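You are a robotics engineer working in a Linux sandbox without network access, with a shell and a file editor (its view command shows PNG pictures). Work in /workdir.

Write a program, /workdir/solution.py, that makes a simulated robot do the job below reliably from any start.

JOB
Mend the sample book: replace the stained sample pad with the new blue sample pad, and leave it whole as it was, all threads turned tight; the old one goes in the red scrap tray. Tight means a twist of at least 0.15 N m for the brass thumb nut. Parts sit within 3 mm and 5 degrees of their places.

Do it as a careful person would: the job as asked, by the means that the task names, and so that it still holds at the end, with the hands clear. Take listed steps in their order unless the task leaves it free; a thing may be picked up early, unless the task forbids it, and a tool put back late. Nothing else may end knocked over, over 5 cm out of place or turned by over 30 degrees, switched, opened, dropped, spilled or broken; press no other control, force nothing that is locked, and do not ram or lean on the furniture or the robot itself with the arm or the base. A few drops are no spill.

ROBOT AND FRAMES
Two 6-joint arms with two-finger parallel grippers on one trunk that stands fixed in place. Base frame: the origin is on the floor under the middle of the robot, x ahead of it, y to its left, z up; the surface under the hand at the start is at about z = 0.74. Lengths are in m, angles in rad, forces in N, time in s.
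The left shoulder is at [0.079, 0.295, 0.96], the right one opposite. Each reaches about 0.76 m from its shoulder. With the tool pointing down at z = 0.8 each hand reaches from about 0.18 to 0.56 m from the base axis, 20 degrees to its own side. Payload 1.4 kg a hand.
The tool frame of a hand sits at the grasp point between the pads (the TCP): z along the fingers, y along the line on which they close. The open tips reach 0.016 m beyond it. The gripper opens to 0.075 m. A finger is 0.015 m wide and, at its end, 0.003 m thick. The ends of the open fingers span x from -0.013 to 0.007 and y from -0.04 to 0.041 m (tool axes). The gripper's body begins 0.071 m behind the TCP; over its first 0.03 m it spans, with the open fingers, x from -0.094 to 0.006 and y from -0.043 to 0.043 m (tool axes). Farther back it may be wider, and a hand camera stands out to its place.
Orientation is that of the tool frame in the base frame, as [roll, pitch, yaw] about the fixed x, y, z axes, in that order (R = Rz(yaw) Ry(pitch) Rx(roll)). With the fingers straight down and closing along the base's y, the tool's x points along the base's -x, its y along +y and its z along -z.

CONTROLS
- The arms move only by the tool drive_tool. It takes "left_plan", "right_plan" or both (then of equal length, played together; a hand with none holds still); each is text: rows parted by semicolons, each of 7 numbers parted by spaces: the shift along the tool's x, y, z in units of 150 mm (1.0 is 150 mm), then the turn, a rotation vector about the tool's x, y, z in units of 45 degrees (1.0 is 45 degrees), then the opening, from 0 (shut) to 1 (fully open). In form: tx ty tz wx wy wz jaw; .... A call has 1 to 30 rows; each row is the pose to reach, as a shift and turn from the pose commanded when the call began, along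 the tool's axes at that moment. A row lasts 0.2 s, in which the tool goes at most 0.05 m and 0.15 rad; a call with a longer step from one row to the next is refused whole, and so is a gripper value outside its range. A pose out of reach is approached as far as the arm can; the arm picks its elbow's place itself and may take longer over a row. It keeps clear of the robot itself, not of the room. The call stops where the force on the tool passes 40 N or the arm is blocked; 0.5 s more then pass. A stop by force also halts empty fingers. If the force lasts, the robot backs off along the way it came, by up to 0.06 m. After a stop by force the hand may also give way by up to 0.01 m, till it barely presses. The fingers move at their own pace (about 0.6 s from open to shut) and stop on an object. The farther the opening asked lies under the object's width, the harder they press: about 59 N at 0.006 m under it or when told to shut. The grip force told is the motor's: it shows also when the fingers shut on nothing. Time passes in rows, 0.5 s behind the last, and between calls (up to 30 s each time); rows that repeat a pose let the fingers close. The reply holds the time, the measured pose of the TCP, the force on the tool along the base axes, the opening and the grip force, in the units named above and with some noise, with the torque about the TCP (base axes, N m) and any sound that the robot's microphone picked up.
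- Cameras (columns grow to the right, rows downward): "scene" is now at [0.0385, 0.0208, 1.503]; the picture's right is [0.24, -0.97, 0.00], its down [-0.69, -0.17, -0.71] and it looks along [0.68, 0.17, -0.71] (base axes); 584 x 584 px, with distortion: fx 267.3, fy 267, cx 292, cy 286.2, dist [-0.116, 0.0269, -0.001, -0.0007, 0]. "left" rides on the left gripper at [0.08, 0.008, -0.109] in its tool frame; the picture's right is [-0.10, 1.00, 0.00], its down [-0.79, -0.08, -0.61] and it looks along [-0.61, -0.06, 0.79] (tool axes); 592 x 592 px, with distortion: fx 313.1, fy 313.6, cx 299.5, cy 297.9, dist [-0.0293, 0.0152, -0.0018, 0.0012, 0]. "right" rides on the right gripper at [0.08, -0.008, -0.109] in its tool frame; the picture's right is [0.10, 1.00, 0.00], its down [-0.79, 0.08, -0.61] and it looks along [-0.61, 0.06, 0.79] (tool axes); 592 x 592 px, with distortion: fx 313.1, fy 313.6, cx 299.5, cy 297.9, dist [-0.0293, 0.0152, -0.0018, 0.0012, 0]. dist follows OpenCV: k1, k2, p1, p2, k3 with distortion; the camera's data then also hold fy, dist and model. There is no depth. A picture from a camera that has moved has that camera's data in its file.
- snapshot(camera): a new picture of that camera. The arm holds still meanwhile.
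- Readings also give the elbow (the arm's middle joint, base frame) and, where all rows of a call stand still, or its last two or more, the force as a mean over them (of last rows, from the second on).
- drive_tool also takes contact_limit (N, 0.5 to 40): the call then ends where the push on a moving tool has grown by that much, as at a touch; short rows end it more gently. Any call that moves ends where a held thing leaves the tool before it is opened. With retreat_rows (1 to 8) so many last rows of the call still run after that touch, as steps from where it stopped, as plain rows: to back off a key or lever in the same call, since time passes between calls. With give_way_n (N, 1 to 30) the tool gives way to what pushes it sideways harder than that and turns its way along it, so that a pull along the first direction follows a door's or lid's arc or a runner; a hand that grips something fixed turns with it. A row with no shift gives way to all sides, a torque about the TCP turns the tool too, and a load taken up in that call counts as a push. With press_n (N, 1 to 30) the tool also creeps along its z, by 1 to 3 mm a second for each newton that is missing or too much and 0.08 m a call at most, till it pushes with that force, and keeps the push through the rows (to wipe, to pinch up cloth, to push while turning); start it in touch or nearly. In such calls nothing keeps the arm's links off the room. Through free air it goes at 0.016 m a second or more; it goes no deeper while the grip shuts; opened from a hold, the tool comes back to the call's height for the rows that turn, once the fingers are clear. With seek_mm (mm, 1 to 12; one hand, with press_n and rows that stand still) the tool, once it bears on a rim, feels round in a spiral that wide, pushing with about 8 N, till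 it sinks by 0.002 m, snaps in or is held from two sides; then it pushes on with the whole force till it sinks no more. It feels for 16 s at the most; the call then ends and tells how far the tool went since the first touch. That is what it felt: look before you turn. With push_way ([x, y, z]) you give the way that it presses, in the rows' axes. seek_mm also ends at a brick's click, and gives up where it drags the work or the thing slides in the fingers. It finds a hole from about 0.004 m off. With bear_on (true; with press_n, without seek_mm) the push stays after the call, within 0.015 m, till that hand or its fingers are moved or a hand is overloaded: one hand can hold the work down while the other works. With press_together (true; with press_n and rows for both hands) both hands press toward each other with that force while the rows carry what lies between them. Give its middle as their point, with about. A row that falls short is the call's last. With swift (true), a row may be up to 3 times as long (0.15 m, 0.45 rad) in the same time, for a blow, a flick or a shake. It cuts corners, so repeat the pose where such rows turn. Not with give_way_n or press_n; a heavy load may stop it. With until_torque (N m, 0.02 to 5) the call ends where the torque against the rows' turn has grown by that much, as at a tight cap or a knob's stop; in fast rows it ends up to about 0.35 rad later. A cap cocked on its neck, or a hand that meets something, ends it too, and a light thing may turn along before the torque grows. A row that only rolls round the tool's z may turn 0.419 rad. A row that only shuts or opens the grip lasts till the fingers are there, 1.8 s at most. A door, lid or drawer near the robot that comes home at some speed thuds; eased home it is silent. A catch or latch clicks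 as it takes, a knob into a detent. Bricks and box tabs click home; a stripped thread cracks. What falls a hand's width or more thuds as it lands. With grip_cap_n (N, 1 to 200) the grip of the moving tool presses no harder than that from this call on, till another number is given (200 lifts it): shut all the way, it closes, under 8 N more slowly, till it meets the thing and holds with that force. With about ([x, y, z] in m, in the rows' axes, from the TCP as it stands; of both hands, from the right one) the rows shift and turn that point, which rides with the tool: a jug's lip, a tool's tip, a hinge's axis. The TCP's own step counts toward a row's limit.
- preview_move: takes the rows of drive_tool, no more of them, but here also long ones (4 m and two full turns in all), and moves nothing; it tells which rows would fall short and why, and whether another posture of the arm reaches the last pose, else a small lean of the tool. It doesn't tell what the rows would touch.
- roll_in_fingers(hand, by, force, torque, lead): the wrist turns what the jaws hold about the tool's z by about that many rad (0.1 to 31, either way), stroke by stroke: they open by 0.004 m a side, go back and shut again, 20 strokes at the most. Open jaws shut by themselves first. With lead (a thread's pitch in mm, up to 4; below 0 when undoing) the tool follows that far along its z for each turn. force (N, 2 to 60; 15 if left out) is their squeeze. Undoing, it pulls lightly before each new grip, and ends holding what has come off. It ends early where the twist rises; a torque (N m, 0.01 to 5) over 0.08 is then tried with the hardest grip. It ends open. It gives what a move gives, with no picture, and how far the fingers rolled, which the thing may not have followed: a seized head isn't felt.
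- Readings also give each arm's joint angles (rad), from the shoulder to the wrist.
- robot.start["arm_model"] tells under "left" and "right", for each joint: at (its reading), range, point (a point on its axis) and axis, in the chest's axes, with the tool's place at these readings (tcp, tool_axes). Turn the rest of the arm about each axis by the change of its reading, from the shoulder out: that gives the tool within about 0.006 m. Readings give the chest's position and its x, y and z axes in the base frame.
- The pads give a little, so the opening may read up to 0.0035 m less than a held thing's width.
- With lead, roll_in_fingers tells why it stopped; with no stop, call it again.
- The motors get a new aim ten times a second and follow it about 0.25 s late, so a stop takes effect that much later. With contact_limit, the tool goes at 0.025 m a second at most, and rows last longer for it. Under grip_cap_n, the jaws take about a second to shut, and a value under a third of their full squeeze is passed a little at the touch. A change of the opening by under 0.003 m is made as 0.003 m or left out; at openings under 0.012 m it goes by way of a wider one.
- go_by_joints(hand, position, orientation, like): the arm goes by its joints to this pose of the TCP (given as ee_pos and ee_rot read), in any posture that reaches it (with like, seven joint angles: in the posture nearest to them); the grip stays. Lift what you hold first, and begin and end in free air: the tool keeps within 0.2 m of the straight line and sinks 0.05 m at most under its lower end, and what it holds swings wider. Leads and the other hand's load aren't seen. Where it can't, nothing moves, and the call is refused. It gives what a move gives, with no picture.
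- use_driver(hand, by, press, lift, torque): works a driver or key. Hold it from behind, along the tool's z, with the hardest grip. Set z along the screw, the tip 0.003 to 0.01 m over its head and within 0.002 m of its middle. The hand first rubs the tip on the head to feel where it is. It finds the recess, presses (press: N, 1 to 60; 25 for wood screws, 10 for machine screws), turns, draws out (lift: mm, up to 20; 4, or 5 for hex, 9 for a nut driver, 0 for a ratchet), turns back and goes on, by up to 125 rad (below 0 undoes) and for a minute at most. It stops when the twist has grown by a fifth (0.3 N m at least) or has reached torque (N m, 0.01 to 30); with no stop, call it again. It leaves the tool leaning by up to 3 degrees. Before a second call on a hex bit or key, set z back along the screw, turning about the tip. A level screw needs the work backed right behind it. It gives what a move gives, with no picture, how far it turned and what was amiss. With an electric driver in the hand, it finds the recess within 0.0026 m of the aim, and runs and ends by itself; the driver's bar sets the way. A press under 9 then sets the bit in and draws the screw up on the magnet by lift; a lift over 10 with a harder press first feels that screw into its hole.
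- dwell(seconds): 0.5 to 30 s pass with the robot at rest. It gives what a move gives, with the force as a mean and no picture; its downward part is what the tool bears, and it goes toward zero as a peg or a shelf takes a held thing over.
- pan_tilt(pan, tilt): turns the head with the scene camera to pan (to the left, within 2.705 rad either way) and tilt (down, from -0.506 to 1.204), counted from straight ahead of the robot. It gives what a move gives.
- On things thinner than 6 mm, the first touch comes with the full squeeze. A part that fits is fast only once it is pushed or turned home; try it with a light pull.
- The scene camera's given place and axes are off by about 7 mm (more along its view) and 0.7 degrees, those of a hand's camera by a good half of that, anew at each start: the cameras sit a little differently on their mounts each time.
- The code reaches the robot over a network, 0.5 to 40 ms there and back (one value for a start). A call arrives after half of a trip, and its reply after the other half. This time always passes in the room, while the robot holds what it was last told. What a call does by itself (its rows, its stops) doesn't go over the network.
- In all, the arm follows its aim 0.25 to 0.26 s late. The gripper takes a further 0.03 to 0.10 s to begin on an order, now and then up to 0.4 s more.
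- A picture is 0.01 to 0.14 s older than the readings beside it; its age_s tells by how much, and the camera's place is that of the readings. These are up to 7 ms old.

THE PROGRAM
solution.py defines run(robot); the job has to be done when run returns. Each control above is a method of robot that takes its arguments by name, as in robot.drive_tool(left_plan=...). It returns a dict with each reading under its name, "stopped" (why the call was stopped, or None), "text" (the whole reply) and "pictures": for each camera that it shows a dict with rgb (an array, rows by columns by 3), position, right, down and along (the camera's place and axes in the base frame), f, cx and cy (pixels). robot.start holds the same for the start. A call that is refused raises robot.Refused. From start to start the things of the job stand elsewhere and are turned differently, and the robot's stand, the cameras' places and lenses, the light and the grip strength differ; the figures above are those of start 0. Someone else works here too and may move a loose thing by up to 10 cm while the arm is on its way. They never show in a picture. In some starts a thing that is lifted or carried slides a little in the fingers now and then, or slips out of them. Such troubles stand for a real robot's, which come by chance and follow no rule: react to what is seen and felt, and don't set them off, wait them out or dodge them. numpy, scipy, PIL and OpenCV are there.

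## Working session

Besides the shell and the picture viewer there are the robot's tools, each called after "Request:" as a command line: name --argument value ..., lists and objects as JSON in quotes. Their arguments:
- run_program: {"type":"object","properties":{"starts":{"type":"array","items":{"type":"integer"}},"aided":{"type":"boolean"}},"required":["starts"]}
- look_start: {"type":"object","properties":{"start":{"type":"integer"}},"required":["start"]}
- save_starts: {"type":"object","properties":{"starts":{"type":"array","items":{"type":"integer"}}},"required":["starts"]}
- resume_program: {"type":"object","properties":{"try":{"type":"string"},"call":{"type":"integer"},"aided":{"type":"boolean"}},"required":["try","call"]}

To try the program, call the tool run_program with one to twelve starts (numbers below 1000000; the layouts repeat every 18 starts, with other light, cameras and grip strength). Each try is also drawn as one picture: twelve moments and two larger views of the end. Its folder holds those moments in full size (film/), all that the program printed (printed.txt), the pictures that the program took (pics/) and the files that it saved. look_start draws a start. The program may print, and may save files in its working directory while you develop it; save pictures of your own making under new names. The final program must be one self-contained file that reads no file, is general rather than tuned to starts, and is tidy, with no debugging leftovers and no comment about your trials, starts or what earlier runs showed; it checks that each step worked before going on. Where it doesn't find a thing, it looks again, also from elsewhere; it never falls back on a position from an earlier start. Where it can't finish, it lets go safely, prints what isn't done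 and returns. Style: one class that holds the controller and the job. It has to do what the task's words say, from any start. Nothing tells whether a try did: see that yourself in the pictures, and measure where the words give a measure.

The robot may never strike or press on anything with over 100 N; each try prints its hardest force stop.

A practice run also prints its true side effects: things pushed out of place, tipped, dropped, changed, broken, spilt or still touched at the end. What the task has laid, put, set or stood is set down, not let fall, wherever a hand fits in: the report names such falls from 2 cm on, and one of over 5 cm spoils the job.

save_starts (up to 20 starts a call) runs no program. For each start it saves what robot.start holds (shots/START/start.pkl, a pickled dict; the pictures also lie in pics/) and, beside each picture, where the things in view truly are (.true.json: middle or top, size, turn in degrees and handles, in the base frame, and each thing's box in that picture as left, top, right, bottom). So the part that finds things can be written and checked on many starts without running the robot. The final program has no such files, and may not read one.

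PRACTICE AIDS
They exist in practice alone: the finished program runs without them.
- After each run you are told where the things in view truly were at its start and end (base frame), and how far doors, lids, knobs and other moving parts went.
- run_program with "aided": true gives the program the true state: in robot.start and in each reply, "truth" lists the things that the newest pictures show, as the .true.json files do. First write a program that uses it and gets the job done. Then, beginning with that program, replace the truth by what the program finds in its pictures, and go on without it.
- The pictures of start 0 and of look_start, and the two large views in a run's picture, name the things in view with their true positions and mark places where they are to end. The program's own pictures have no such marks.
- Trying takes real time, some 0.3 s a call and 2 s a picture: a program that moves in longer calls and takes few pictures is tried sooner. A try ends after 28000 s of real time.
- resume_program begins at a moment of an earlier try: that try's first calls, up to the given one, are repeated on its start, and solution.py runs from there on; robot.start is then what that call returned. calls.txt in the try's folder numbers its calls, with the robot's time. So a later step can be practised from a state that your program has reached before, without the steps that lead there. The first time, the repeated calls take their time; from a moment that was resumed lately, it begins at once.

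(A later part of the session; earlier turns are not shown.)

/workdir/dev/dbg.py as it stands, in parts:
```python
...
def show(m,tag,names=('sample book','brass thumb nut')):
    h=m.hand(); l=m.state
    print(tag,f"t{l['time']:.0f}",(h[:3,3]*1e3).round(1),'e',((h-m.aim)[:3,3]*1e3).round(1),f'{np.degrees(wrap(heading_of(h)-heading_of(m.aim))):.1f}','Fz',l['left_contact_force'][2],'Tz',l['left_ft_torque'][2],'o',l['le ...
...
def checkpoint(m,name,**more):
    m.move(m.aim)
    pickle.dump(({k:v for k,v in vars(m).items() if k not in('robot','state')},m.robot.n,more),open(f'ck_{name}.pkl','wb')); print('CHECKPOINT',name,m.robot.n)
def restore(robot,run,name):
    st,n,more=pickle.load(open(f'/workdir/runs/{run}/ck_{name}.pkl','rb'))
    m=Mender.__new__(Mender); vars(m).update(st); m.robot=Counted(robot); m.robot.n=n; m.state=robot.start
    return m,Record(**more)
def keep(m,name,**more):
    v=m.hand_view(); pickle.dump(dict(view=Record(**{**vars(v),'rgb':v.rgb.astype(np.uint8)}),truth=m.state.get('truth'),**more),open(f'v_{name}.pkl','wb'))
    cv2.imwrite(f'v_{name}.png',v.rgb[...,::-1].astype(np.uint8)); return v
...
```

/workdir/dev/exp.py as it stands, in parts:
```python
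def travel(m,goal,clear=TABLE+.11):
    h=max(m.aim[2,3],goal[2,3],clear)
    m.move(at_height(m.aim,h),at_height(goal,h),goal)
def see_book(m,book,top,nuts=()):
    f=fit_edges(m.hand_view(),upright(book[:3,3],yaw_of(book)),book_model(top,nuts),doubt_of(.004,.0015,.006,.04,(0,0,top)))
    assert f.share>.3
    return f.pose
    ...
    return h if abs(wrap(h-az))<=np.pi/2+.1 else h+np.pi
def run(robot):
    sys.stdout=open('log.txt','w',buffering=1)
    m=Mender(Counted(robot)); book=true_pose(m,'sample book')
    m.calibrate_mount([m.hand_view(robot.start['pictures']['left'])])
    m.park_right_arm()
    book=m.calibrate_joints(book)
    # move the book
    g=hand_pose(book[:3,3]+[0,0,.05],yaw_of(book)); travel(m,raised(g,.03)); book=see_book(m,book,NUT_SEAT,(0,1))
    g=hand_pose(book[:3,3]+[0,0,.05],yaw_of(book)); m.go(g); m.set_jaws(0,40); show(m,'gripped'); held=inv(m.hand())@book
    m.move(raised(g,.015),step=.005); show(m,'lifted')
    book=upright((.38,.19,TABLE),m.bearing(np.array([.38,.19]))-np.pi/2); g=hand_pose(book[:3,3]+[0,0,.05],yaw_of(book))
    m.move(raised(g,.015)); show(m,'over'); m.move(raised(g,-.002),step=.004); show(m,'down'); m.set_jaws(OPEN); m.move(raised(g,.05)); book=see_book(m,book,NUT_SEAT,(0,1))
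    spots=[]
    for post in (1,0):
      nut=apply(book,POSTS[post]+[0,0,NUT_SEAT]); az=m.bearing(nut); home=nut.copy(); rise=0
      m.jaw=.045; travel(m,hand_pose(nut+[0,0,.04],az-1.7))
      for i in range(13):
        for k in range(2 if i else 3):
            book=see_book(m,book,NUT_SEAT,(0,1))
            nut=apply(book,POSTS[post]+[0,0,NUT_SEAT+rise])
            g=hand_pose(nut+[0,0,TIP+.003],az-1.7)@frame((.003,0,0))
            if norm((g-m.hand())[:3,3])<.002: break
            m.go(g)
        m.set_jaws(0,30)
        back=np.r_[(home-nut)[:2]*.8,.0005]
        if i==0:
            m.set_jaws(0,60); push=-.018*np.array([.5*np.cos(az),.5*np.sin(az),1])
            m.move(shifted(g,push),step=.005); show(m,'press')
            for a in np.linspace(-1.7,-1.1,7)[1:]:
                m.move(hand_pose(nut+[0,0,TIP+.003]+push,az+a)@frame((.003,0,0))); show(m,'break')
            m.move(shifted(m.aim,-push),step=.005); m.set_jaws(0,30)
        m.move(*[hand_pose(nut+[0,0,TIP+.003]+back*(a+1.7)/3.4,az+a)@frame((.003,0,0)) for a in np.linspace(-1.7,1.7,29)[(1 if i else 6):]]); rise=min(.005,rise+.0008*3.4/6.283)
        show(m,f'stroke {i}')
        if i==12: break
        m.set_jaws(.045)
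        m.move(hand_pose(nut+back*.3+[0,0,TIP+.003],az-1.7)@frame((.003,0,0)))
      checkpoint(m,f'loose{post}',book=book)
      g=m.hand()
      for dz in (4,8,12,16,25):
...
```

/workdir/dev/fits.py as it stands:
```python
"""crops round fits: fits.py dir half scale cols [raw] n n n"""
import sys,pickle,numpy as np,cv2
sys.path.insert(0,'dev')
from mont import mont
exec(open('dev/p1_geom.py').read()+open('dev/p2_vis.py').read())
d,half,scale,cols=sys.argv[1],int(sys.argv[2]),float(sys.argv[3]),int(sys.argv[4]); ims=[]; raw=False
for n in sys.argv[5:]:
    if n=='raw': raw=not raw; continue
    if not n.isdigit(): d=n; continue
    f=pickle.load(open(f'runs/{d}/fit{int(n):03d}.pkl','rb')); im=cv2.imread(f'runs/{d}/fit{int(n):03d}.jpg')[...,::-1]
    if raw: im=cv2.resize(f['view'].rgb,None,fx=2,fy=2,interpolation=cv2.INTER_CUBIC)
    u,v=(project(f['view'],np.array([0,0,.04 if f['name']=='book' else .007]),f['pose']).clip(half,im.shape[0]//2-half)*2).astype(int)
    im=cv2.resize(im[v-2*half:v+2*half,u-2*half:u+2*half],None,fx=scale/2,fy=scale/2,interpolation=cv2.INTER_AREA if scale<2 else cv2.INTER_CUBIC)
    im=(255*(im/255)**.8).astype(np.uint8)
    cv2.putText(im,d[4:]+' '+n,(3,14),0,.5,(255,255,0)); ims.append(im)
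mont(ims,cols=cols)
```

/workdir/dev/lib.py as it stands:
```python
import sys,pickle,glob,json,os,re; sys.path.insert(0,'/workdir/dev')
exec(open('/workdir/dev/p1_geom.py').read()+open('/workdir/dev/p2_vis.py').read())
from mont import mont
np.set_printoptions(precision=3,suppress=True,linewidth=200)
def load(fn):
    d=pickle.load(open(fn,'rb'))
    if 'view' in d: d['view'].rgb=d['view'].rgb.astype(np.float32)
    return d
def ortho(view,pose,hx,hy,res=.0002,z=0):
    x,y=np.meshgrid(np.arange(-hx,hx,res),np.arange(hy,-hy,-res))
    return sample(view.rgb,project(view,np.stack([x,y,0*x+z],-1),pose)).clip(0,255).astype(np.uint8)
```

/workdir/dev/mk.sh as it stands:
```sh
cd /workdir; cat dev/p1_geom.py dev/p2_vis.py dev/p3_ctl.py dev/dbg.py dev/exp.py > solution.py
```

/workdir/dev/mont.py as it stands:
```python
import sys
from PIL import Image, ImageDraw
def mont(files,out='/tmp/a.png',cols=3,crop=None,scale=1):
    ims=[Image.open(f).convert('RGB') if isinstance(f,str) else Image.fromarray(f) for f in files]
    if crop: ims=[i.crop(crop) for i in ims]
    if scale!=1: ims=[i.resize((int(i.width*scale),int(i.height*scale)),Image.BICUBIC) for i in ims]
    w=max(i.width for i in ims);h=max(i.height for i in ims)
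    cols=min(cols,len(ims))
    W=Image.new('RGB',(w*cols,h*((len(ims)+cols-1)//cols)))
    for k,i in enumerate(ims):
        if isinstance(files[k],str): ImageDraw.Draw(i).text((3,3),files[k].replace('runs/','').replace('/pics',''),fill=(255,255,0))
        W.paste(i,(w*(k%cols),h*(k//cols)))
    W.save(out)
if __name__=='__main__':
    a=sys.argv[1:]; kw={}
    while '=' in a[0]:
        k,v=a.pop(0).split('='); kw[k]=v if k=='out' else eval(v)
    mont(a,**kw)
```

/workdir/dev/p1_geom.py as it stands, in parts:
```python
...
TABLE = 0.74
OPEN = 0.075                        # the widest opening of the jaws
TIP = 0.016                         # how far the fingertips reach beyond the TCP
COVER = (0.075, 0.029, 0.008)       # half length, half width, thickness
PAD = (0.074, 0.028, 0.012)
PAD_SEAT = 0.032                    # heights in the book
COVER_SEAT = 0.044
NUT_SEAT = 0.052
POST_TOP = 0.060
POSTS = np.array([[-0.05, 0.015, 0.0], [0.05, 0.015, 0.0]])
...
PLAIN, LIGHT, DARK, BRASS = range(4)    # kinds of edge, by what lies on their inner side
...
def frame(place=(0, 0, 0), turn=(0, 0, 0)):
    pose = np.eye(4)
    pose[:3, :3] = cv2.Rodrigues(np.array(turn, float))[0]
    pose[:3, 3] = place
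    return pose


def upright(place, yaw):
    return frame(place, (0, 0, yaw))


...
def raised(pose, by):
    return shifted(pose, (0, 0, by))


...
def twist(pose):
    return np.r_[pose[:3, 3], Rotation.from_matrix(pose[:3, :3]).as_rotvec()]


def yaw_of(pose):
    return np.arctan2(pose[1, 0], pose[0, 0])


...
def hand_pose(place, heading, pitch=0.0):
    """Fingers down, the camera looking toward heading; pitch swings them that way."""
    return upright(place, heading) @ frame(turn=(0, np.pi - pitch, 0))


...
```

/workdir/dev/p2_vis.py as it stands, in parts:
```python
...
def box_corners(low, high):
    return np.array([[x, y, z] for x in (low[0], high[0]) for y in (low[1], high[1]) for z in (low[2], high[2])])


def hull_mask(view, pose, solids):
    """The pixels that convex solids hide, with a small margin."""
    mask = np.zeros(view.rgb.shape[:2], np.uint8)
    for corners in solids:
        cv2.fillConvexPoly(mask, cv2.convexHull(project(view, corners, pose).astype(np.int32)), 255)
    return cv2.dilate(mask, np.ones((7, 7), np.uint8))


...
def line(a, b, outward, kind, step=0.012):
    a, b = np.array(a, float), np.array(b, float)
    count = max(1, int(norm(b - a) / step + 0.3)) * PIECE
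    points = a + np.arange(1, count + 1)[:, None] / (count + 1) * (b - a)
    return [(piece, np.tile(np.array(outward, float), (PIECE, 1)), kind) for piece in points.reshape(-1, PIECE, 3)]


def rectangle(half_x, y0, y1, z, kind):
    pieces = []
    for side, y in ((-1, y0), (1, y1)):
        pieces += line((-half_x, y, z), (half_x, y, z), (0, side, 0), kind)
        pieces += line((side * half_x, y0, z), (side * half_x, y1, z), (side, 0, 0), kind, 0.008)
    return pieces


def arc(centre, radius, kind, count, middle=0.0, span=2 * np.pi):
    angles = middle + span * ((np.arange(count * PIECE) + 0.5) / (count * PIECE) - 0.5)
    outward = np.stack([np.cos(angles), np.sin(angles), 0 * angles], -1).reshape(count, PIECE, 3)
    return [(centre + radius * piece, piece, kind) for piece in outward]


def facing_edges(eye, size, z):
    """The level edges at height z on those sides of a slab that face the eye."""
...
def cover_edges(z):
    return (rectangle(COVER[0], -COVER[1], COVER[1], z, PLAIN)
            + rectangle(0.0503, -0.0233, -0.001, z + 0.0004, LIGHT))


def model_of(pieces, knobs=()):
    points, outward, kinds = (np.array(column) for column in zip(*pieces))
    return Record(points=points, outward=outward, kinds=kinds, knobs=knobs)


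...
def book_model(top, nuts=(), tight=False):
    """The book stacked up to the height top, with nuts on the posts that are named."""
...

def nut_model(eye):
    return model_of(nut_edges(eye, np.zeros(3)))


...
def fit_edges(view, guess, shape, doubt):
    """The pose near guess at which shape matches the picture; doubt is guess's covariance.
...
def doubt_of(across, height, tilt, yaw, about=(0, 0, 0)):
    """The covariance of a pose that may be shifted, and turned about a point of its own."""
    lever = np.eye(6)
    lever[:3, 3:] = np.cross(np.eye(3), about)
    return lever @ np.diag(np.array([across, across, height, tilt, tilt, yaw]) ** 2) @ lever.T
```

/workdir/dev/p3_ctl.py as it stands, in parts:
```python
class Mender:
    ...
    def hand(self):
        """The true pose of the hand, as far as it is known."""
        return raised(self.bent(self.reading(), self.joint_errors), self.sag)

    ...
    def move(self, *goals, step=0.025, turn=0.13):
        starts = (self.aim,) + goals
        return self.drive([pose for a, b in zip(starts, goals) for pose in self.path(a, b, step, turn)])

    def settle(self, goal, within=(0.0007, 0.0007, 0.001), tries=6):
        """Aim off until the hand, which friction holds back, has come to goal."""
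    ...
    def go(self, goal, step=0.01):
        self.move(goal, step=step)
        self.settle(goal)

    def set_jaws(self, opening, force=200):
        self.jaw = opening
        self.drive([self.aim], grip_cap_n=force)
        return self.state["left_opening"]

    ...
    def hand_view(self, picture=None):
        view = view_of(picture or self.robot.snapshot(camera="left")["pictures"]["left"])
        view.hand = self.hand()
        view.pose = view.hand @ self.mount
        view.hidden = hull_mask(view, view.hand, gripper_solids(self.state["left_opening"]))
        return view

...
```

View /tmp/a.png

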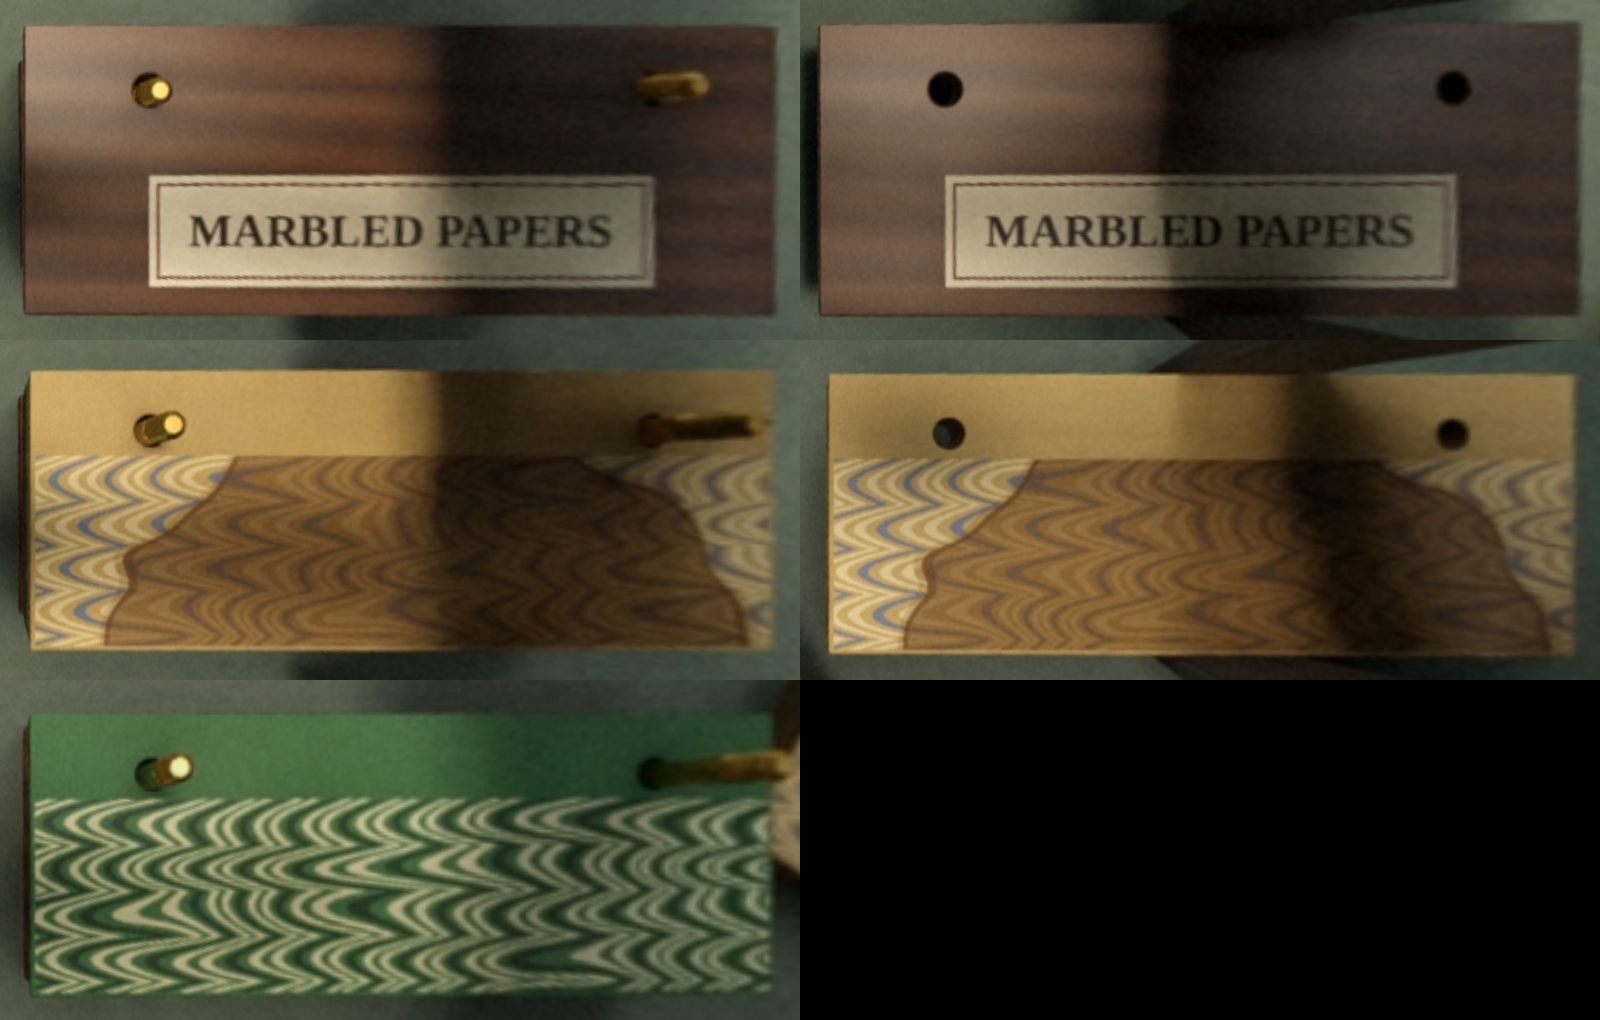

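```bash
cd /workdir && python - <<'EOF'
s=open('dev/p2_vis.py').read()
s=s.replace('''def nut_model(eye):''','''def hole_edges(z):
    return [piece for post in POSTS for piece in arc(post + [0, 0, z], 0.0033, DARK, 4)]


def pad_model(eye):
    x, y, z = PAD
    return model_of(rectangle(x, -y, y, z, PLAIN) + line((-x, STRIPE, z), (x, STRIPE, z), (0, 1, 0), PLAIN, 0.018)
                    + hole_edges(z) + facing_edges(eye, PAD, 0))


def cover_model(eye):
    return model_of(cover_edges(COVER[2]) + hole_edges(COVER[2]))


def nut_model(eye):''')
open('dev/p2_vis.py','w').write(s)
s=open('dev/p1_geom.py').read()
s=s.replace("PAD_SEAT = 0.032 ","STRIPE = 0.0105                     # where a pad's plain binding strip begins\nPAD_SEAT = 0.032 ")
open('dev/p1_geom.py','w').write(s)
s=open('dev/exp.py').read()
open('dev/exp_dis.py','w').write(s)
s=s[:s.index('def run(')]+'''
def run(robot):
    sys.stdout=open('log.txt','w',buffering=1)
    m,o=restore(robot,'012_start10','open'); book=o.book
    for name,tname,seat,size,shape,at,offs in(('pad','stained sample pad',PAD_SEAT,PAD,pad_model,(.301,.03,-138),[(0,0),(1.5,0),(-1.5,0),(0,1.5),(0,-1.5),(2.5,0),(-2.5,0),(0,2.5),(0,-2.5),(0,0)]),
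                                       ('cover','front cover',COVER_SEAT,COVER,cover_model,(.42,.372,-80),[(0,0)])):
        N=('sample book',tname)
        p=upright((*at[:2],TABLE),np.radians(at[2])); m.jaw=OPEN
        for dz in (.04,0,0):
            g=hand_pose(p[:3,3]+[0,0,TIP+.002+dz],yaw_of(p)); travel(m,g) if dz else m.go(g)
            p=fit_edges(m.hand_view(),p,shape,doubt_of(.004,.0015,.006,.04)).pose
        m.set_jaws(0,30); held=inv(m.hand())@p; m.move(raised(g,.04))
        held=inv(m.hand())@fit_edges(m.hand_view(),m.hand()@held,shape,doubt_of(.002,.001,.01,.02)).pose
        for off in offs:
            over=upright(book[:3,3]+[0,0,POST_TOP+.008],yaw_of(book))
            g=over@frame((.02,-.025,0))@inv(held); travel(m,g,0); m.settle(g)
            v=keep(m,f'{name}_look'); held=inv(m.hand())@fit_edges(v,m.hand()@held,shape,doubt_of(.002,.001,.01,.02)).pose
            v.hidden|=hull_mask(v,v.hand@held,[box_corners((-size[0],-size[1],0),size)])
            book=fit_edges(v,upright(book[:3,3],yaw_of(book)),book_model(seat),doubt_of(.003,.001,.004,.03,(0,0,seat))).pose
            over=upright(book[:3,3]+[0,0,POST_TOP+.004],yaw_of(book))@frame((off[0]/1e3,off[1]/1e3,0))
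            g=over@inv(held); m.move(g,step=.008); m.settle(g,(.0005,.0005,.002)); show(m,f'over {off}',N); keep(m,f'{name}_over')
            m.move(raised(m.aim,-.012),step=.002); print('   rel',(twist(inv(book)@m.hand()@held)*1e3).round(1))
            if (inv(book)@m.hand()@held)[2,3]<POST_TOP-.003:
                m.move(raised(m.aim,-(POST_TOP-seat-.003)),step=.003); print('   rel',(twist(inv(book)@m.hand()@held)*1e3).round(1))
            show(m,'down',N)
            if off is not offs[-1] or len(offs)>1 and not offs.pop(0) is None and False: pass
            last=m.aim; m.move(raised(g,.008),step=.004)
        m.move(g); m.move(last,step=.003); show(m,'final',N)
        m.set_jaws(OPEN); m.move(raised(g,.02)); book=see_book(m,book,seat+size[2] if name=='pad' else NUT_SEAT)
    checkpoint(m,'covered',book=book,spots=o.spots)
'''
s=s.replace("            if off is not offs[-1] or len(offs)>1 and not offs.pop(0) is None and False: pass\n","")
open('dev/exp.py','w').write(s)
EOF
sh dev/mk.sh; grep CHECK runs/012_start10/log.txt
```

```text
CHECKPOINT loose1 196
CHECKPOINT loose0 368
CHECKPOINT nuts 386
CHECKPOINT open 431
```

Request:
resume_program --try "012_start10" --call 431 --aided true

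```text
start 10: the program ran to its end; ended at 775 s after 173 calls; force stops 0; side effects: none; picture: runs/013_start10/film.png
truly, at the start (base frame, m): sample book middle [0.421, 0.186, 0.77], turned -100.0 degrees; red sample pad middle [0.421, 0.186, 0.754], turned -100.0 degrees; green sample pad middle [0.421, 0.186, 0.766], turned -100.0 degrees; blue sample pad middle [0.588, 0.508, 0.758], turned -109.0 degrees; front cover middle [0.421, 0.186, 0.788], turned -100.0 degrees; brass thumb nut middle [0.446, 0.232, 0.799], turned -100.0 degrees; brass thumb nut middle [0.428, 0.134, 0.799], turned -100.0 degrees; stained sample pad middle [0.421, 0.186, 0.778], turned -100.0 degrees; scrap tray top [0.481, -0.068, 0.744], turned -100.0 degrees; red scrap tray middle [0.481, -0.068, 0.755], turned -100.0 degrees; spare pad board middle [0.569, 0.51, 0.746], turned -92.0 degrees
truly, at the end (base frame, m): sample book middle [0.37, 0.18, 0.77], turned -101.0 degrees; red sample pad middle [0.37, 0.18, 0.754], turned -102.0 degrees; green sample pad middle [0.37, 0.18, 0.766], turned -102.0 degrees; front cover middle [0.351, 0.186, 0.776], turned -101.0 degrees; brass thumb nut middle [0.3, 0.321, 0.747], turned 158.0 degrees; brass thumb nut middle [0.302, 0.391, 0.747], turned -176.0 degrees; stained sample pad middle [0.306, 0.204, 0.746], turned -101.0 degrees; scrap tray top [0.481, -0.068, 0.744], turned -100.0 degrees; red scrap tray middle [0.481, -0.068, 0.755], turned -100.0 degrees; sample book leaflet middle [0.779, 0.123, 0.873], turned -104.0 degrees
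```

```bash
cd /workdir && ls runs | tail -1; cut -c1-200 runs/013*/log.txt | grep -v "^down\|pad share"
```

```text
013_start10
    fit006 book share 0.84 n 14 at [360.8 183.9 737.3] -107.8 moved [ 0.1 -1.1 -0.9] [-0.  -0.  -0.2]
over (0, 0) t632 [360.9 185.4 817.7] e [-1.6 -0.9 -1.1] -0.1 Fz 0.3 Tz 0.02 o 0.0555 25.4   sampl [361, 183, 770] -108 0 | stain [361, 183, 806] -108 1
   rel [-0.5 -0.  52.2 -5.6 -4.1 -2.5]
   rel [-0.1  0.8 45.  -0.5 -0.4  1.5]
    fit008 book share 0.86 n 14 at [360.2 184.8 736.8] -108.1 moved [-0.7 -0.8 -0.5] [-0.  -0.  -0.2]
over (1.5, 0) t646 [360.6 186.1 817.5] e [-4.   0.6 -1.8] -0.2 Fz -0.3 Tz -0.02 o 0.0555 26.4   sampl [369, 180, 770] -102 0 | stain [361, 183, 807] -108 6
   rel [ 1.4  1.4 58.4 -8.8  1.2 -2.8]
    fit010 book share 0.21 n 4 at [357.  182.9 737.3] -109.2 moved [ 2.8 -2.5  0.5] [ 0.   0.  -1.2]
over (-1.5, 0) t658 [357.9 187.5 816.7] e [-0.8 -0.4 -0.7] 0.1 Fz 0.9 Tz 0.01 o 0.0555 26.2   sampl [370, 180, 770] -101 0 | stain [359, 185, 806] -109 5
   rel [-1.9  0.6 58.   0.7 -2.9  2.9]
    fit012 book share 0.21 n 4 at [356.2 181.2 737.8] -109.3 moved [ 1.9 -0.2  0.5] [ 0.   0.  -0.1]
over (0, 1.5) t671 [358.6 183.9 816.9] e [-2.2  0.6 -2.3] 0.2 Fz -2.1 Tz 0.07 o 0.0555 25.5   sampl [370, 180, 770] -101 0 | stain [359, 181, 806] -109 5
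   rel [-0.5  3.8 58.   0.8 -1.6  3.1]
    fit014 book share 0.27 n 4 at [356.6 182.3 737.8] -109.6 moved [-1.2 -0.  -0. ] [-0.  -0.  -0.3]
over (0, -1.5) t679 [355.8 185.7 815.9] e [-3.1  1.  -2. ] -0.1 Fz 0.0 Tz 0.04 o 0.0555 26.1   sampl [370, 180, 770] -101 0 | stain [357, 182, 806] -110 5
   rel [-0.4  0.2 58.7 -0.8  4.  -1.3]
    fit016 book share 0.17 n 3 at [357.1 180.5 737.9] -108.8 moved [1.5 1.1 0.1] [ 0.  -0.   0.8]
over (2.5, 0) t690 [356.8 181.3 816.2] e [-1.8  0.6 -3.5] -0.0 Fz -0.8 Tz 0.0 o 0.0555 25.6   sampl [370, 180, 770] -101 0 | stain [358, 178, 806] -109 5
   rel [ 2.1  0.8 58.7 -3.8  3.3  1.1]
    fit018 book share 0.20 n 3 at [356.  179.9 737.9] -109.5 moved [ 0.9 -0.8  0.1] [ 0.   0.  -0.6]
over (-2.5, 0) t701 [357.7 184.9 816.1] e [ 0.5  1.6 -1.6] 0.0 Fz -0.2 Tz -0.02 o 0.0555 25.8   sampl [370, 180, 770] -101 0 | stain [359, 183, 806] -109 5
   rel [-2.2  1.1 58.7  3.   3.8  5.7]
    fit020 book share 0.18 n 3 at [356.6 180.7 738.5] -109.0 moved [-0.9  0.2  0.6] [0.  0.  0.4]
over (0, 2.5) t711 [359.5 183.1 816.4] e [-1.7  1.7 -1.6] 0.2 Fz -0.9 Tz 0.04 o 0.0555 25.4   sampl [370, 180, 770] -101 0 | stain [360, 180, 806] -109 5
   rel [ 0.5  2.8 58.3 -2.3  0.8  4.4]
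    fit022 book share 0.24 n 4 at [353.8 181.7 738.4] -108.8 moved [-0.  -2.9 -0.1] [-0.  -0.   0.2]
over (0, -2.5) t721 [352.  185.8 815.8] e [-1.8  1.8 -1.2] -0.2 Fz -0.5 Tz 0.02 o 0.0555 25.8   sampl [370, 180, 770] -101 0 | stain [353, 183, 805] -109 5
   rel [ 1.  -0.6 57.2  2.7  2.4 -1.4]
    fit024 book share 0.28 n 4 at [354.2 182.  738.6] -109.4 moved [-0.4  0.2  0.2] [ 0.   0.  -0.6]
over (0, 0) t730 [355.1 185.5 816.4] e [-1.8  2.  -1.9] 0.2 Fz 1.1 Tz 0.01 o 0.0555 25.6   sampl [370, 180, 770] -101 0 | stain [356, 182, 806] -109 5
   rel [ 0.4  2.5 58.  -0.2  2.9  2. ]
final t736 [355.8 184.6 810.3] e [-1.1  1.1  4. ] 0.2 Fz 3.3 Tz 0.02 o 0.0555 25.4   sampl [370, 180, 770] -101 0 | stain [357, 182, 800] -109 6
    fit025 book share 0.37 n 16 at [351.6 187.2 738.3] -101.3 moved [-4.1 -4.1 -0.3] [-0.   0.1  8.1]
    fit026 cover share 0.77 n 53 at [418.7 371.2 739.7] -79.1 moved [ 0.6 -1.4 -0.3] [-0.1  0.2  0.9]
    fit027 cover share 0.79 n 46 at [419.3 369.2 740.6] -79.4 moved [2.1 0.2 0.9] [-0.1  0.  -0.3]
    fit028 cover share 0.79 n 46 at [419.1 369.9 740.4] -79.3 moved [-0.8 -0.1 -0.2] [-0.1  0.1  0.1]
    fit029 cover share 0.77 n 39 at [416.  368.8 776.6] -79.6 moved [ 0.8 -1.2  0.1] [-0.  -0.1 -0.2]
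    fit030 cover share 0.71 n 36 at [323.3 172.  807.2] -101.3 moved [-0.   0.   0.1] [ 0.1  0.1 -0. ]
    fit031 book share 0.61 n 7 at [349.8 187.3 738.2] -101.4 moved [ 0.3 -1.8 -0.1] [-0.  -0.  -0.1]
over (0, 0) t763 [349.1 187.5 819.1] e [-0.2  1.3 -3.7] 0.0 Fz -1.5 Tz 0.02 o 0.0573 25.9   sampl [370, 180, 770] -101 0 | front [351, 188, 806] -101 0
   rel [ 0.4 -0.7 55.2 -0.  -2.9  0.3]
   rel [ 0.4 -0.9 42.2  2.  -3.   2.3]
final t772 [349.6 186.  799.2] e [ 0.2 -0.3  1.4] 0.0 Fz 1.2 Tz -0.04 o 0.0573 25.9   sampl [370, 180, 770] -101 0 | front [351, 187, 786] -101 0
    fit032 book share 0.79 n 52 at [349.9 187.  727.7] -101.3 moved [  0.3   0.2 -10.5] [-0.   0.3  0.1]
CHECKPOINT covered 604
```

```bash
cd /workdir && cut -c1-200 runs/013*/log.txt | head -16; sed -n 445,470p runs/013_start10/calls.txt | tr '\n' ';'; python - <<'EOF'
import numpy as np
np.set_printoptions(precision=1,suppress=True,linewidth=200)
L=np.loadtxt('/workdir/runs/013_start10/lag.txt')
print(np.c_[L[:,0],(L[:,7:13]-L[:,1:7])*1e3,L[:,13:16]][8:24])
EOF
python dev/mont.py cols=3 scale=0.75 'crop=(60,0,540,420)' $(ls runs/013_start10/pics/*left.png | sed -n 5,10p)
```

```text
    fit001 pad share 0.68 n 37 at [301.5  31.4 742.1] -137.8 moved [-1.3 -0.7  2.1] [-0.1 -0.3  0.2]
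    fit002 pad share 0.62 n 27 at [302.   31.9 742.6] -137.7 moved [-0.7 -0.1  0.5] [-0.2 -0.2  0.1]
    fit003 pad share 0.67 n 29 at [301.7  32.2 742.9] -137.8 moved [ 0.  -0.4  0.2] [-0.2 -0.  -0.1]
    fit004 pad share 0.60 n 19 at [300.7  31.3 780.8] -137.8 moved [0.7 0.7 0.1] [-0.4 -0.3  0.1]
    fit005 pad share 0.64 n 20 at [332.3 171.5 806.5] -107.6 moved [ 0.  -0.   0.1] [-0.4 -0.1  0. ]
    fit006 book share 0.84 n 14 at [360.8 183.9 737.3] -107.8 moved [ 0.1 -1.1 -0.9] [-0.  -0.  -0.2]
over (0, 0) t632 [360.9 185.4 817.7] e [-1.6 -0.9 -1.1] -0.1 Fz 0.3 Tz 0.02 o 0.0555 25.4   sampl [361, 183, 770] -108 0 | stain [361, 183, 806] -108 1
   rel [-0.5 -0.  52.2 -5.6 -4.1 -2.5]
   rel [-0.1  0.8 45.  -0.5 -0.4  1.5]
down t636 [361.7 185.7 799.3] e [-0.8 -0.6 17.5] 0.1 Fz 14.6 Tz -0.02 o 0.0555 25.3   sampl [362, 183, 770] -108 0 | stain [362, 183, 789] -108 6
    fit007 pad share 0.46 n 14 at [330.3 170.9 806.6] -108.2 moved [1.1 0.1 1.1] [-0.1  0.5 -0.3]
    fit008 book share 0.86 n 14 at [360.2 184.8 736.8] -108.1 moved [-0.7 -0.8 -0.5] [-0.  -0.  -0.2]
over (1.5, 0) t646 [360.6 186.1 817.5] e [-4.   0.6 -1.8] -0.2 Fz -0.3 Tz -0.02 o 0.0555 26.4   sampl [369, 180, 770] -102 0 | stain [361, 183, 807] -108 6
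   rel [ 1.4  1.4 58.4 -8.8  1.2 -2.8]
down t648 [361.7 186.1 811.1] e [-2.8  0.6  3.9] -0.2 Fz 4.0 Tz 0.0 o 0.0555 25.8   sampl [369, 180, 770] -101 0 | stain [362, 183, 801] -108 6
    fit009 pad share 0.47 n 15 at [330.4 173.8 805.5] -108.1 moved [-0.1 -0.   0.1] [-0.   0.3 -0. ]
445 627.6 s drive_tool;446 627.6 s snapshot;447 629.0 s drive_tool;448 629.8 s drive_tool;449 630.5 s drive_tool;450 631.2 s drive_tool;451 631.9 s drive_tool;452 631.9 s snapshot;453 633.9 s drive_tool;454 636.2 s drive_tool;455 639.1 s drive_tool;456 640.5 s drive_tool;457 641.2 s drive_tool;458 641.9 s drive_tool;459 642.6 s drive_tool;460 643.4 s drive_tool;461 644.1 s drive_tool;462 644.1 s snapshot;463 645.6 s drive_tool;464 646.3 s drive_tool;465 646.3 s snapshot;466 648.3 s drive_tool;467 649.8 s drive_tool;468 651.1 s drive_tool;469 651.8 s drive_tool;470 652.6 s drive_tool;[[444.   -6.2  10.3   6.4  -5.   -6.8  -8.1   1.7  -0.5  -4.5]
 [445.   -4.3   9.3   6.1  -9.3  -4.5  -4.3  -0.1   1.2  -1.1]
 [447.   -0.7  -4.    6.8   5.8  -6.7  -3.1  -0.9  -1.2  -1.1]
 [448.    0.4  -1.9   2.3   3.1  -6.8  -0.   -2.3   0.9   0. ]
 [449.    2.1   0.   -1.4   5.   -6.8   1.6  -1.2  -0.3   0.6]
 [450.    0.5  -0.5   2.2   2.2  -5.7  -2.    2.1  -3.5  -0.7]
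 [451.    1.9   1.3   2.1   0.4  -5.8  -0.5   0.6  -1.    0.3]
 [453.   -1.   -0.1   0.5   4.4  -5.9  -3.5  -0.1  -0.3  -0.2]
 [454.    2.2 -46.5 -18.4  65.4  -1.2   3.7  -3.2   0.3  14.6]
 [455.   -1.3   9.8   3.6  -2.1  -3.1  -3.7   0.9  -1.2  -3.1]
 [456.   -5.1   3.8   6.3  -2.2  -7.   -7.5   2.5   0.3  -0.7]
 [457.   -5.2   3.1  13.7 -10.9  -6.6  -7.6  -0.9   1.4  -0.1]
 [458.   -2.    3.2   9.   -8.9  -4.9  -2.4  -0.2   1.7  -1.2]
 [459.   -1.1   5.    3.8  -5.5  -4.9  -1.6  -0.5   0.2  -0.6]
 [460.    0.2   6.2  -0.1  -2.8  -4.9  -0.2   1.6  -0.8  -0.2]
 [461.    0.5   5.7  -0.4  -1.3  -6.1   0.    1.5  -1.1  -0.3]]
```

View /tmp/a.png

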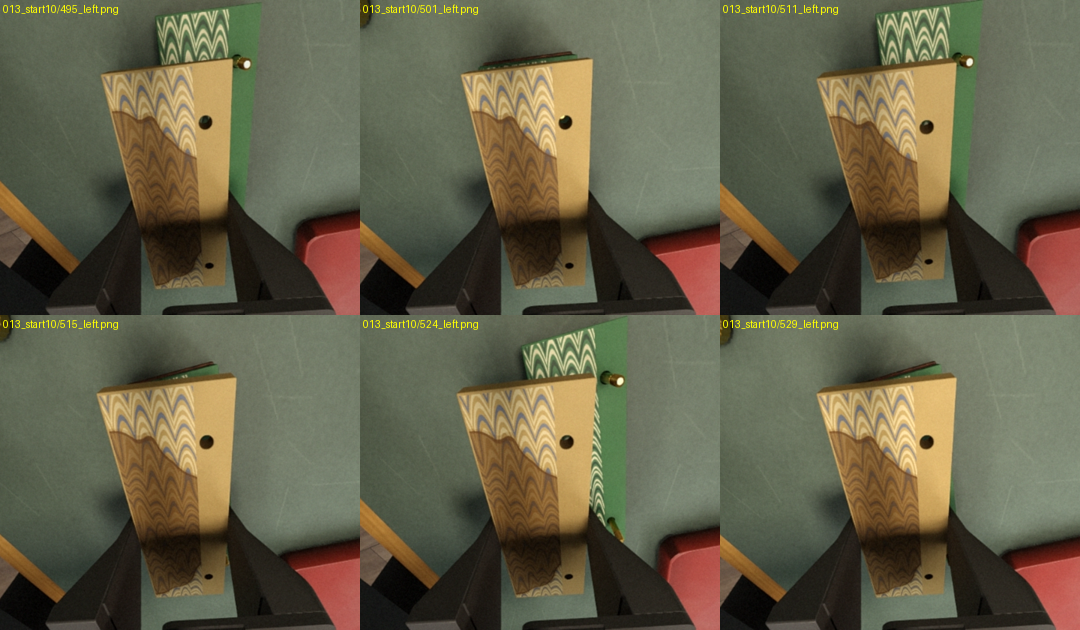

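```bash
cd /workdir && python - <<'EOF'
s=open('dev/exp.py').read()
s=s.replace("m.set_jaws(0,30); held","m.set_jaws(0,200); held")
s=s.replace("doubt_of(.002,.001,.01,.02)","doubt_of(.002,.002,.04,.02)")
s=s.replace("POST_TOP+.008]","POST_TOP+.014]").replace("m.move(raised(g,.008),step=.004)","m.move(raised(g,.016),step=.004)")
a=s.index("            m.move(raised(m.aim,-.012)"); b=s.index("            show(m,'down',N)")
s=s[:a]+'''            for k in range(12):
                m.move(raised(m.aim,-.003),step=.0015); t=[t for t in m.state['truth'] if t['name']==tname][0]; lag=(m.hand()-m.aim)[2,3]
                print(f"[{t['centre'][2]*1e3-740-size[2]*500:.0f} t{t['tilt']} lag {lag*1e3:.1f}]",end=' ')
                if lag>.005: break
            print()
'''+s[b:]
open('dev/exp.py','w').write(s)
EOF
sh dev/mk.sh; python dev/fits.py 013_start10 190 1.2 3 3 5 6
```

```text
(no output)
```

Request:
resume_program --try "012_start10" --call 431 --aided true

```text
start 10: the program ran to its end; ended at 794 s after 194 calls; force stops 0; side effects: none; picture: runs/014_start10/film.png
truly, at the start (base frame, m): sample book middle [0.421, 0.186, 0.77], turned -100.0 degrees; red sample pad middle [0.421, 0.186, 0.754], turned -100.0 degrees; green sample pad middle [0.421, 0.186, 0.766], turned -100.0 degrees; blue sample pad middle [0.588, 0.508, 0.758], turned -109.0 degrees; front cover middle [0.421, 0.186, 0.788], turned -100.0 degrees; brass thumb nut middle [0.446, 0.232, 0.799], turned -100.0 degrees; brass thumb nut middle [0.428, 0.134, 0.799], turned -100.0 degrees; stained sample pad middle [0.421, 0.186, 0.778], turned -100.0 degrees; scrap tray top [0.481, -0.068, 0.744], turned -100.0 degrees; red scrap tray middle [0.481, -0.068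, 0.755], turned -100.0 degrees; spare pad board middle [0.569, 0.51, 0.746], turned -92.0 degrees
truly, at the end (base frame, m): sample book middle [0.362, 0.183, 0.77], turned -108.0 degrees; red sample pad middle [0.363, 0.183, 0.754], turned -108.0 degrees; green sample pad middle [0.363, 0.183, 0.766], turned -108.0 degrees; front cover middle [0.362, 0.183, 0.788], turned -108.0 degrees; brass thumb nut middle [0.3, 0.321, 0.747], turned 158.0 degrees; brass thumb nut middle [0.302, 0.391, 0.747], turned -176.0 degrees; stained sample pad middle [0.362, 0.183, 0.778], turned -108.0 degrees; scrap tray top [0.481, -0.068, 0.744], turned -100.0 degrees; red scrap tray middle [0.481, -0.068, 0.755], turned -100.0 degrees; sample book leaflet middle [0.779, 0.123, 0.873], turned -104.0 degrees
```

```bash
cd /workdir && cut -c1-220 runs/014*/log.txt | grep -v "^down\|fit0" | sed 's/Fz.*sampl/sampl/'
```

```text
over (0, 0) t633 [361.4 185.2 818.2] e [-0.9 -0.3 -1.5] -0.1 sampl [361, 183, 770] -108 0 | stain [362, 183, 807] -108 3
[60 t4 lag 0.2] [60 t4 lag 3.1] [60 t4 lag 5.9] 
over (1.5, 0) t646 [359.6 182.2 818.3] e [-1.   0.1 -2.2] -0.1 sampl [361, 183, 770] -108 0 | stain [361, 181, 807] -108 3
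[60 t3 lag -0.0] [60 t3 lag 1.9] [60 t3 lag 5.0] [60 t4 lag 7.8] 
over (-1.5, 0) t661 [361.9 186.5 817.4] e [ 0.7  0.1 -1.5] -0.1 sampl [361, 183, 770] -108 0 | stain [363, 185, 806] -108 4
[60 t4 lag 0.8] [60 t4 lag 3.6] [60 t4 lag 6.2] 
over (0, 1.5) t676 [361.2 182.4 818.8] e [-1.5 -1.5 -0.3] -0.4 sampl [362, 183, 770] -108 0 | stain [363, 182, 808] -108 3
[60 t3 lag 1.0] [60 t3 lag 3.8] [60 t3 lag 6.7] 
over (0, -1.5) t690 [360.1 185.3 819.1] e [ 1.1 -0.6 -1.4] -0.2 sampl [362, 183, 770] -108 0 | stain [361, 183, 808] -108 4
[60 t4 lag -0.4] [59 t4 lag 1.7] [59 t4 lag 4.6] [59 t4 lag 7.4] 
over (2.5, 0) t704 [359.9 181.6 818.9] e [-2.9 -0.2  0.2] 0.1 sampl [362, 183, 770] -108 0 | stain [361, 180, 808] -108 4
[60 t4 lag 1.1] [60 t4 lag 4.0] [60 t4 lag 6.9] 
over (-2.5, 0) t714 [361.9 188.1 819.5] e [-2.5 -0.1 -0.8] -0.1 sampl [362, 183, 770] -108 0 | stain [363, 186, 809] -108 4
[61 t4 lag 0.6] [60 t4 lag 2.3] [60 t4 lag 5.3] 
over (0, 2.5) t724 [363.3 183.4 819.3] e [-2.1  0.4  0.6] -0.0 sampl [362, 183, 770] -108 0 | stain [365, 182, 808] -108 4
[60 t4 lag 1.5] [60 t4 lag 4.4] [60 t4 lag 7.3] 
over (0, -2.5) t734 [359.6 185.8 818.7] e [-2.5 -0.1 -0.3] 0.1 sampl [362, 183, 770] -107 0 | stain [360, 184, 808] -108 3
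[61 t4 lag 1.5] [58 t4 lag 1.4] [54 t4 lag 1.2] [52 t4 lag 2.0] [49 t4 lag 1.8] [49 t4 lag 4.6] [49 t4 lag 7.6] 
over (0, 0) t753 [361.7 184.4 817.9] e [-0.1 -0.9  0.8] 0.1 sampl [362, 183, 770] -108 0 | stain [363, 183, 807] -108 4
[60 t4 lag 2.7] [60 t4 lag 5.6] 
final t759 [361.6 184.9 813.2] e [-0.2 -0.4  2.1] 0.2 sampl [362, 183, 770] -108 0 | stain [363, 183, 802] -108 4
over (0, 0) t779 [361.7 185.1 821.1] e [-0.2 -1.2  2.1] -0.1 sampl [362, 183, 770] -108 0 | front [362, 184, 808] -108 0
[63 t1 lag 3.8] [59 t0 lag 3.4] [56 t0 lag 3.6] [52 t0 lag 2.8] [50 t1 lag 3.5] [49 t1 lag 5.3] 
final t791 [361.4 184.1 804.6] e [-0.4 -2.2  3.6] 0.1 sampl [362, 183, 770] -108 0 | front [362, 183, 791] -108 0
CHECKPOINT covered 625
```

View /tmp/a.png

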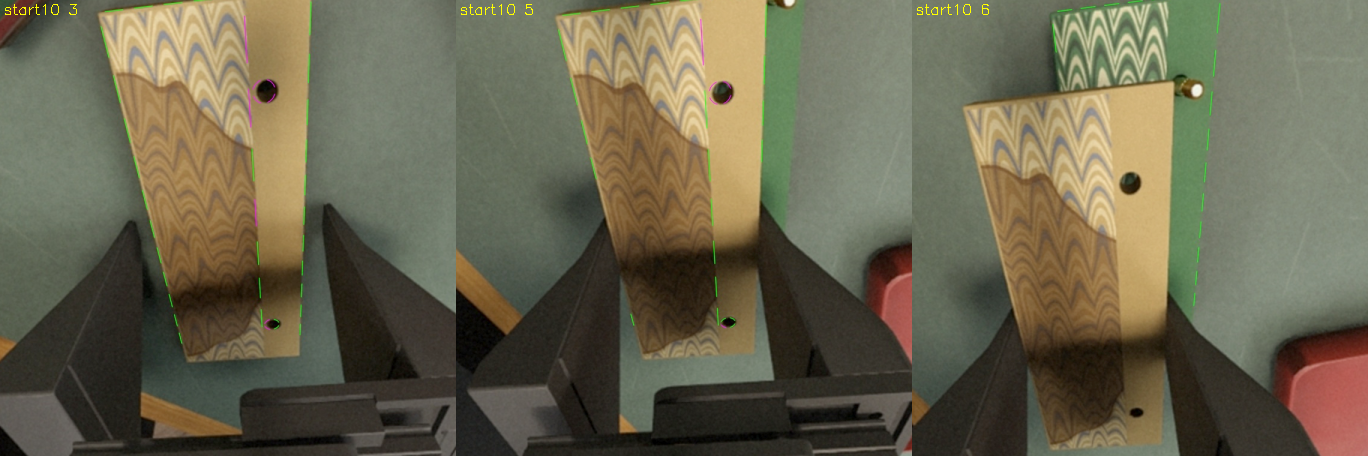

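```bash
cd /workdir && grep fit runs/014*/log.txt | sed -n '1,10p;26,32p'; cat > dev/t9.py <<'EOF'
from lib import *
ims=[]
for r,n in(('013',3),('013',4),('014',3),('014',4),('014',5),('014',30)):
    d=load(f'runs/{r}_start10/fit{n:03d}.pkl'); ims.append((255*(d['view'].rgb[50:420,150:420]/255)**.6).astype(np.uint8))
mont(ims,cols=3,scale=1.6)
EOF
python dev/t9.py
```

```text
    fit001 pad share 0.69 n 37 at [301.5  31.4 742.1] -137.8 moved [-1.3 -0.7  2.1] [-0.1 -0.3  0.2]
    fit002 pad share 0.63 n 28 at [302.   31.9 742.5] -137.8 moved [-0.7 -0.   0.4] [-0.1 -0.2  0. ]
    fit003 pad share 0.66 n 29 at [301.4  31.6 742.7] -137.8 moved [ 0.6 -0.2  0.2] [-0.2 -0.1 -0. ]
    fit004 pad share 0.68 n 22 at [300.7  30.7 780.9] -138.0 moved [-0.  -0.   0.4] [-2.6 -0.6  0. ]
    fit005 pad share 0.69 n 22 at [331.6 172.4 812. ] -107.6 moved [ 0.  -0.1  0.1] [-0.6 -0.  -0. ]
    fit006 book share 0.82 n 14 at [361.6 184.5 737.9] -107.5 moved [-0.8 -0.6 -0.3] [-0.  -0.   0.1]
    fit007 pad share 0.67 n 22 at [331.4 173.  811.9] -107.6 moved [-0.5  0.   0.1] [ 0.2 -0.3 -0. ]
    fit008 book share 0.87 n 16 at [360.7 183.2 738.2] -107.8 moved [ 1.6 -0.4  0.3] [ 0.   0.  -0.3]
    fit009 pad share 0.69 n 22 at [330.5 170.5 812.1] -107.9 moved [ 0.5 -0.  -0.2] [-0.3  0.2 -0. ]
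    fit010 book share 0.85 n 12 at [361.7 184.  737.4] -107.8 moved [-1.1  0.7 -0.8] [-0.  -0.1  0. ]
    fit026 cover share 0.77 n 52 at [419.  371.1 739.6] -79.2 moved [ 0.8 -1.1 -0.4] [-0.2  0.2  0.8]
    fit027 cover share 0.79 n 47 at [419.1 369.6 740.5] -79.3 moved [ 1.4 -0.2  0.9] [-0.1 -0.  -0.2]
    fit028 cover share 0.79 n 46 at [419.4 368.6 740.7] -79.5 moved [1.1 0.  0.2] [-0.1  0.  -0.2]
    fit029 cover share 0.77 n 39 at [417.5 368.2 778. ] -79.2 moved [0.6 1.3 1. ] [0.1 0.1 0.3]
    fit030 cover share 0.69 n 34 at [331.4 171.7 814. ] -107.5 moved [-0.5  0.   0.3] [-0.1 -0.2  0. ]
    fit031 book share 0.95 n 11 at [361.4 184.2 739.2] -107.5 moved [-0.8 -0.4 -0.4] [-0.  -0.   0.2]
    fit032 book share 0.82 n 54 at [360.4 183.1 739.9] -107.6 moved [ 1.4 -0.6  0.6] [-0.2  0.2 -0.1]
```

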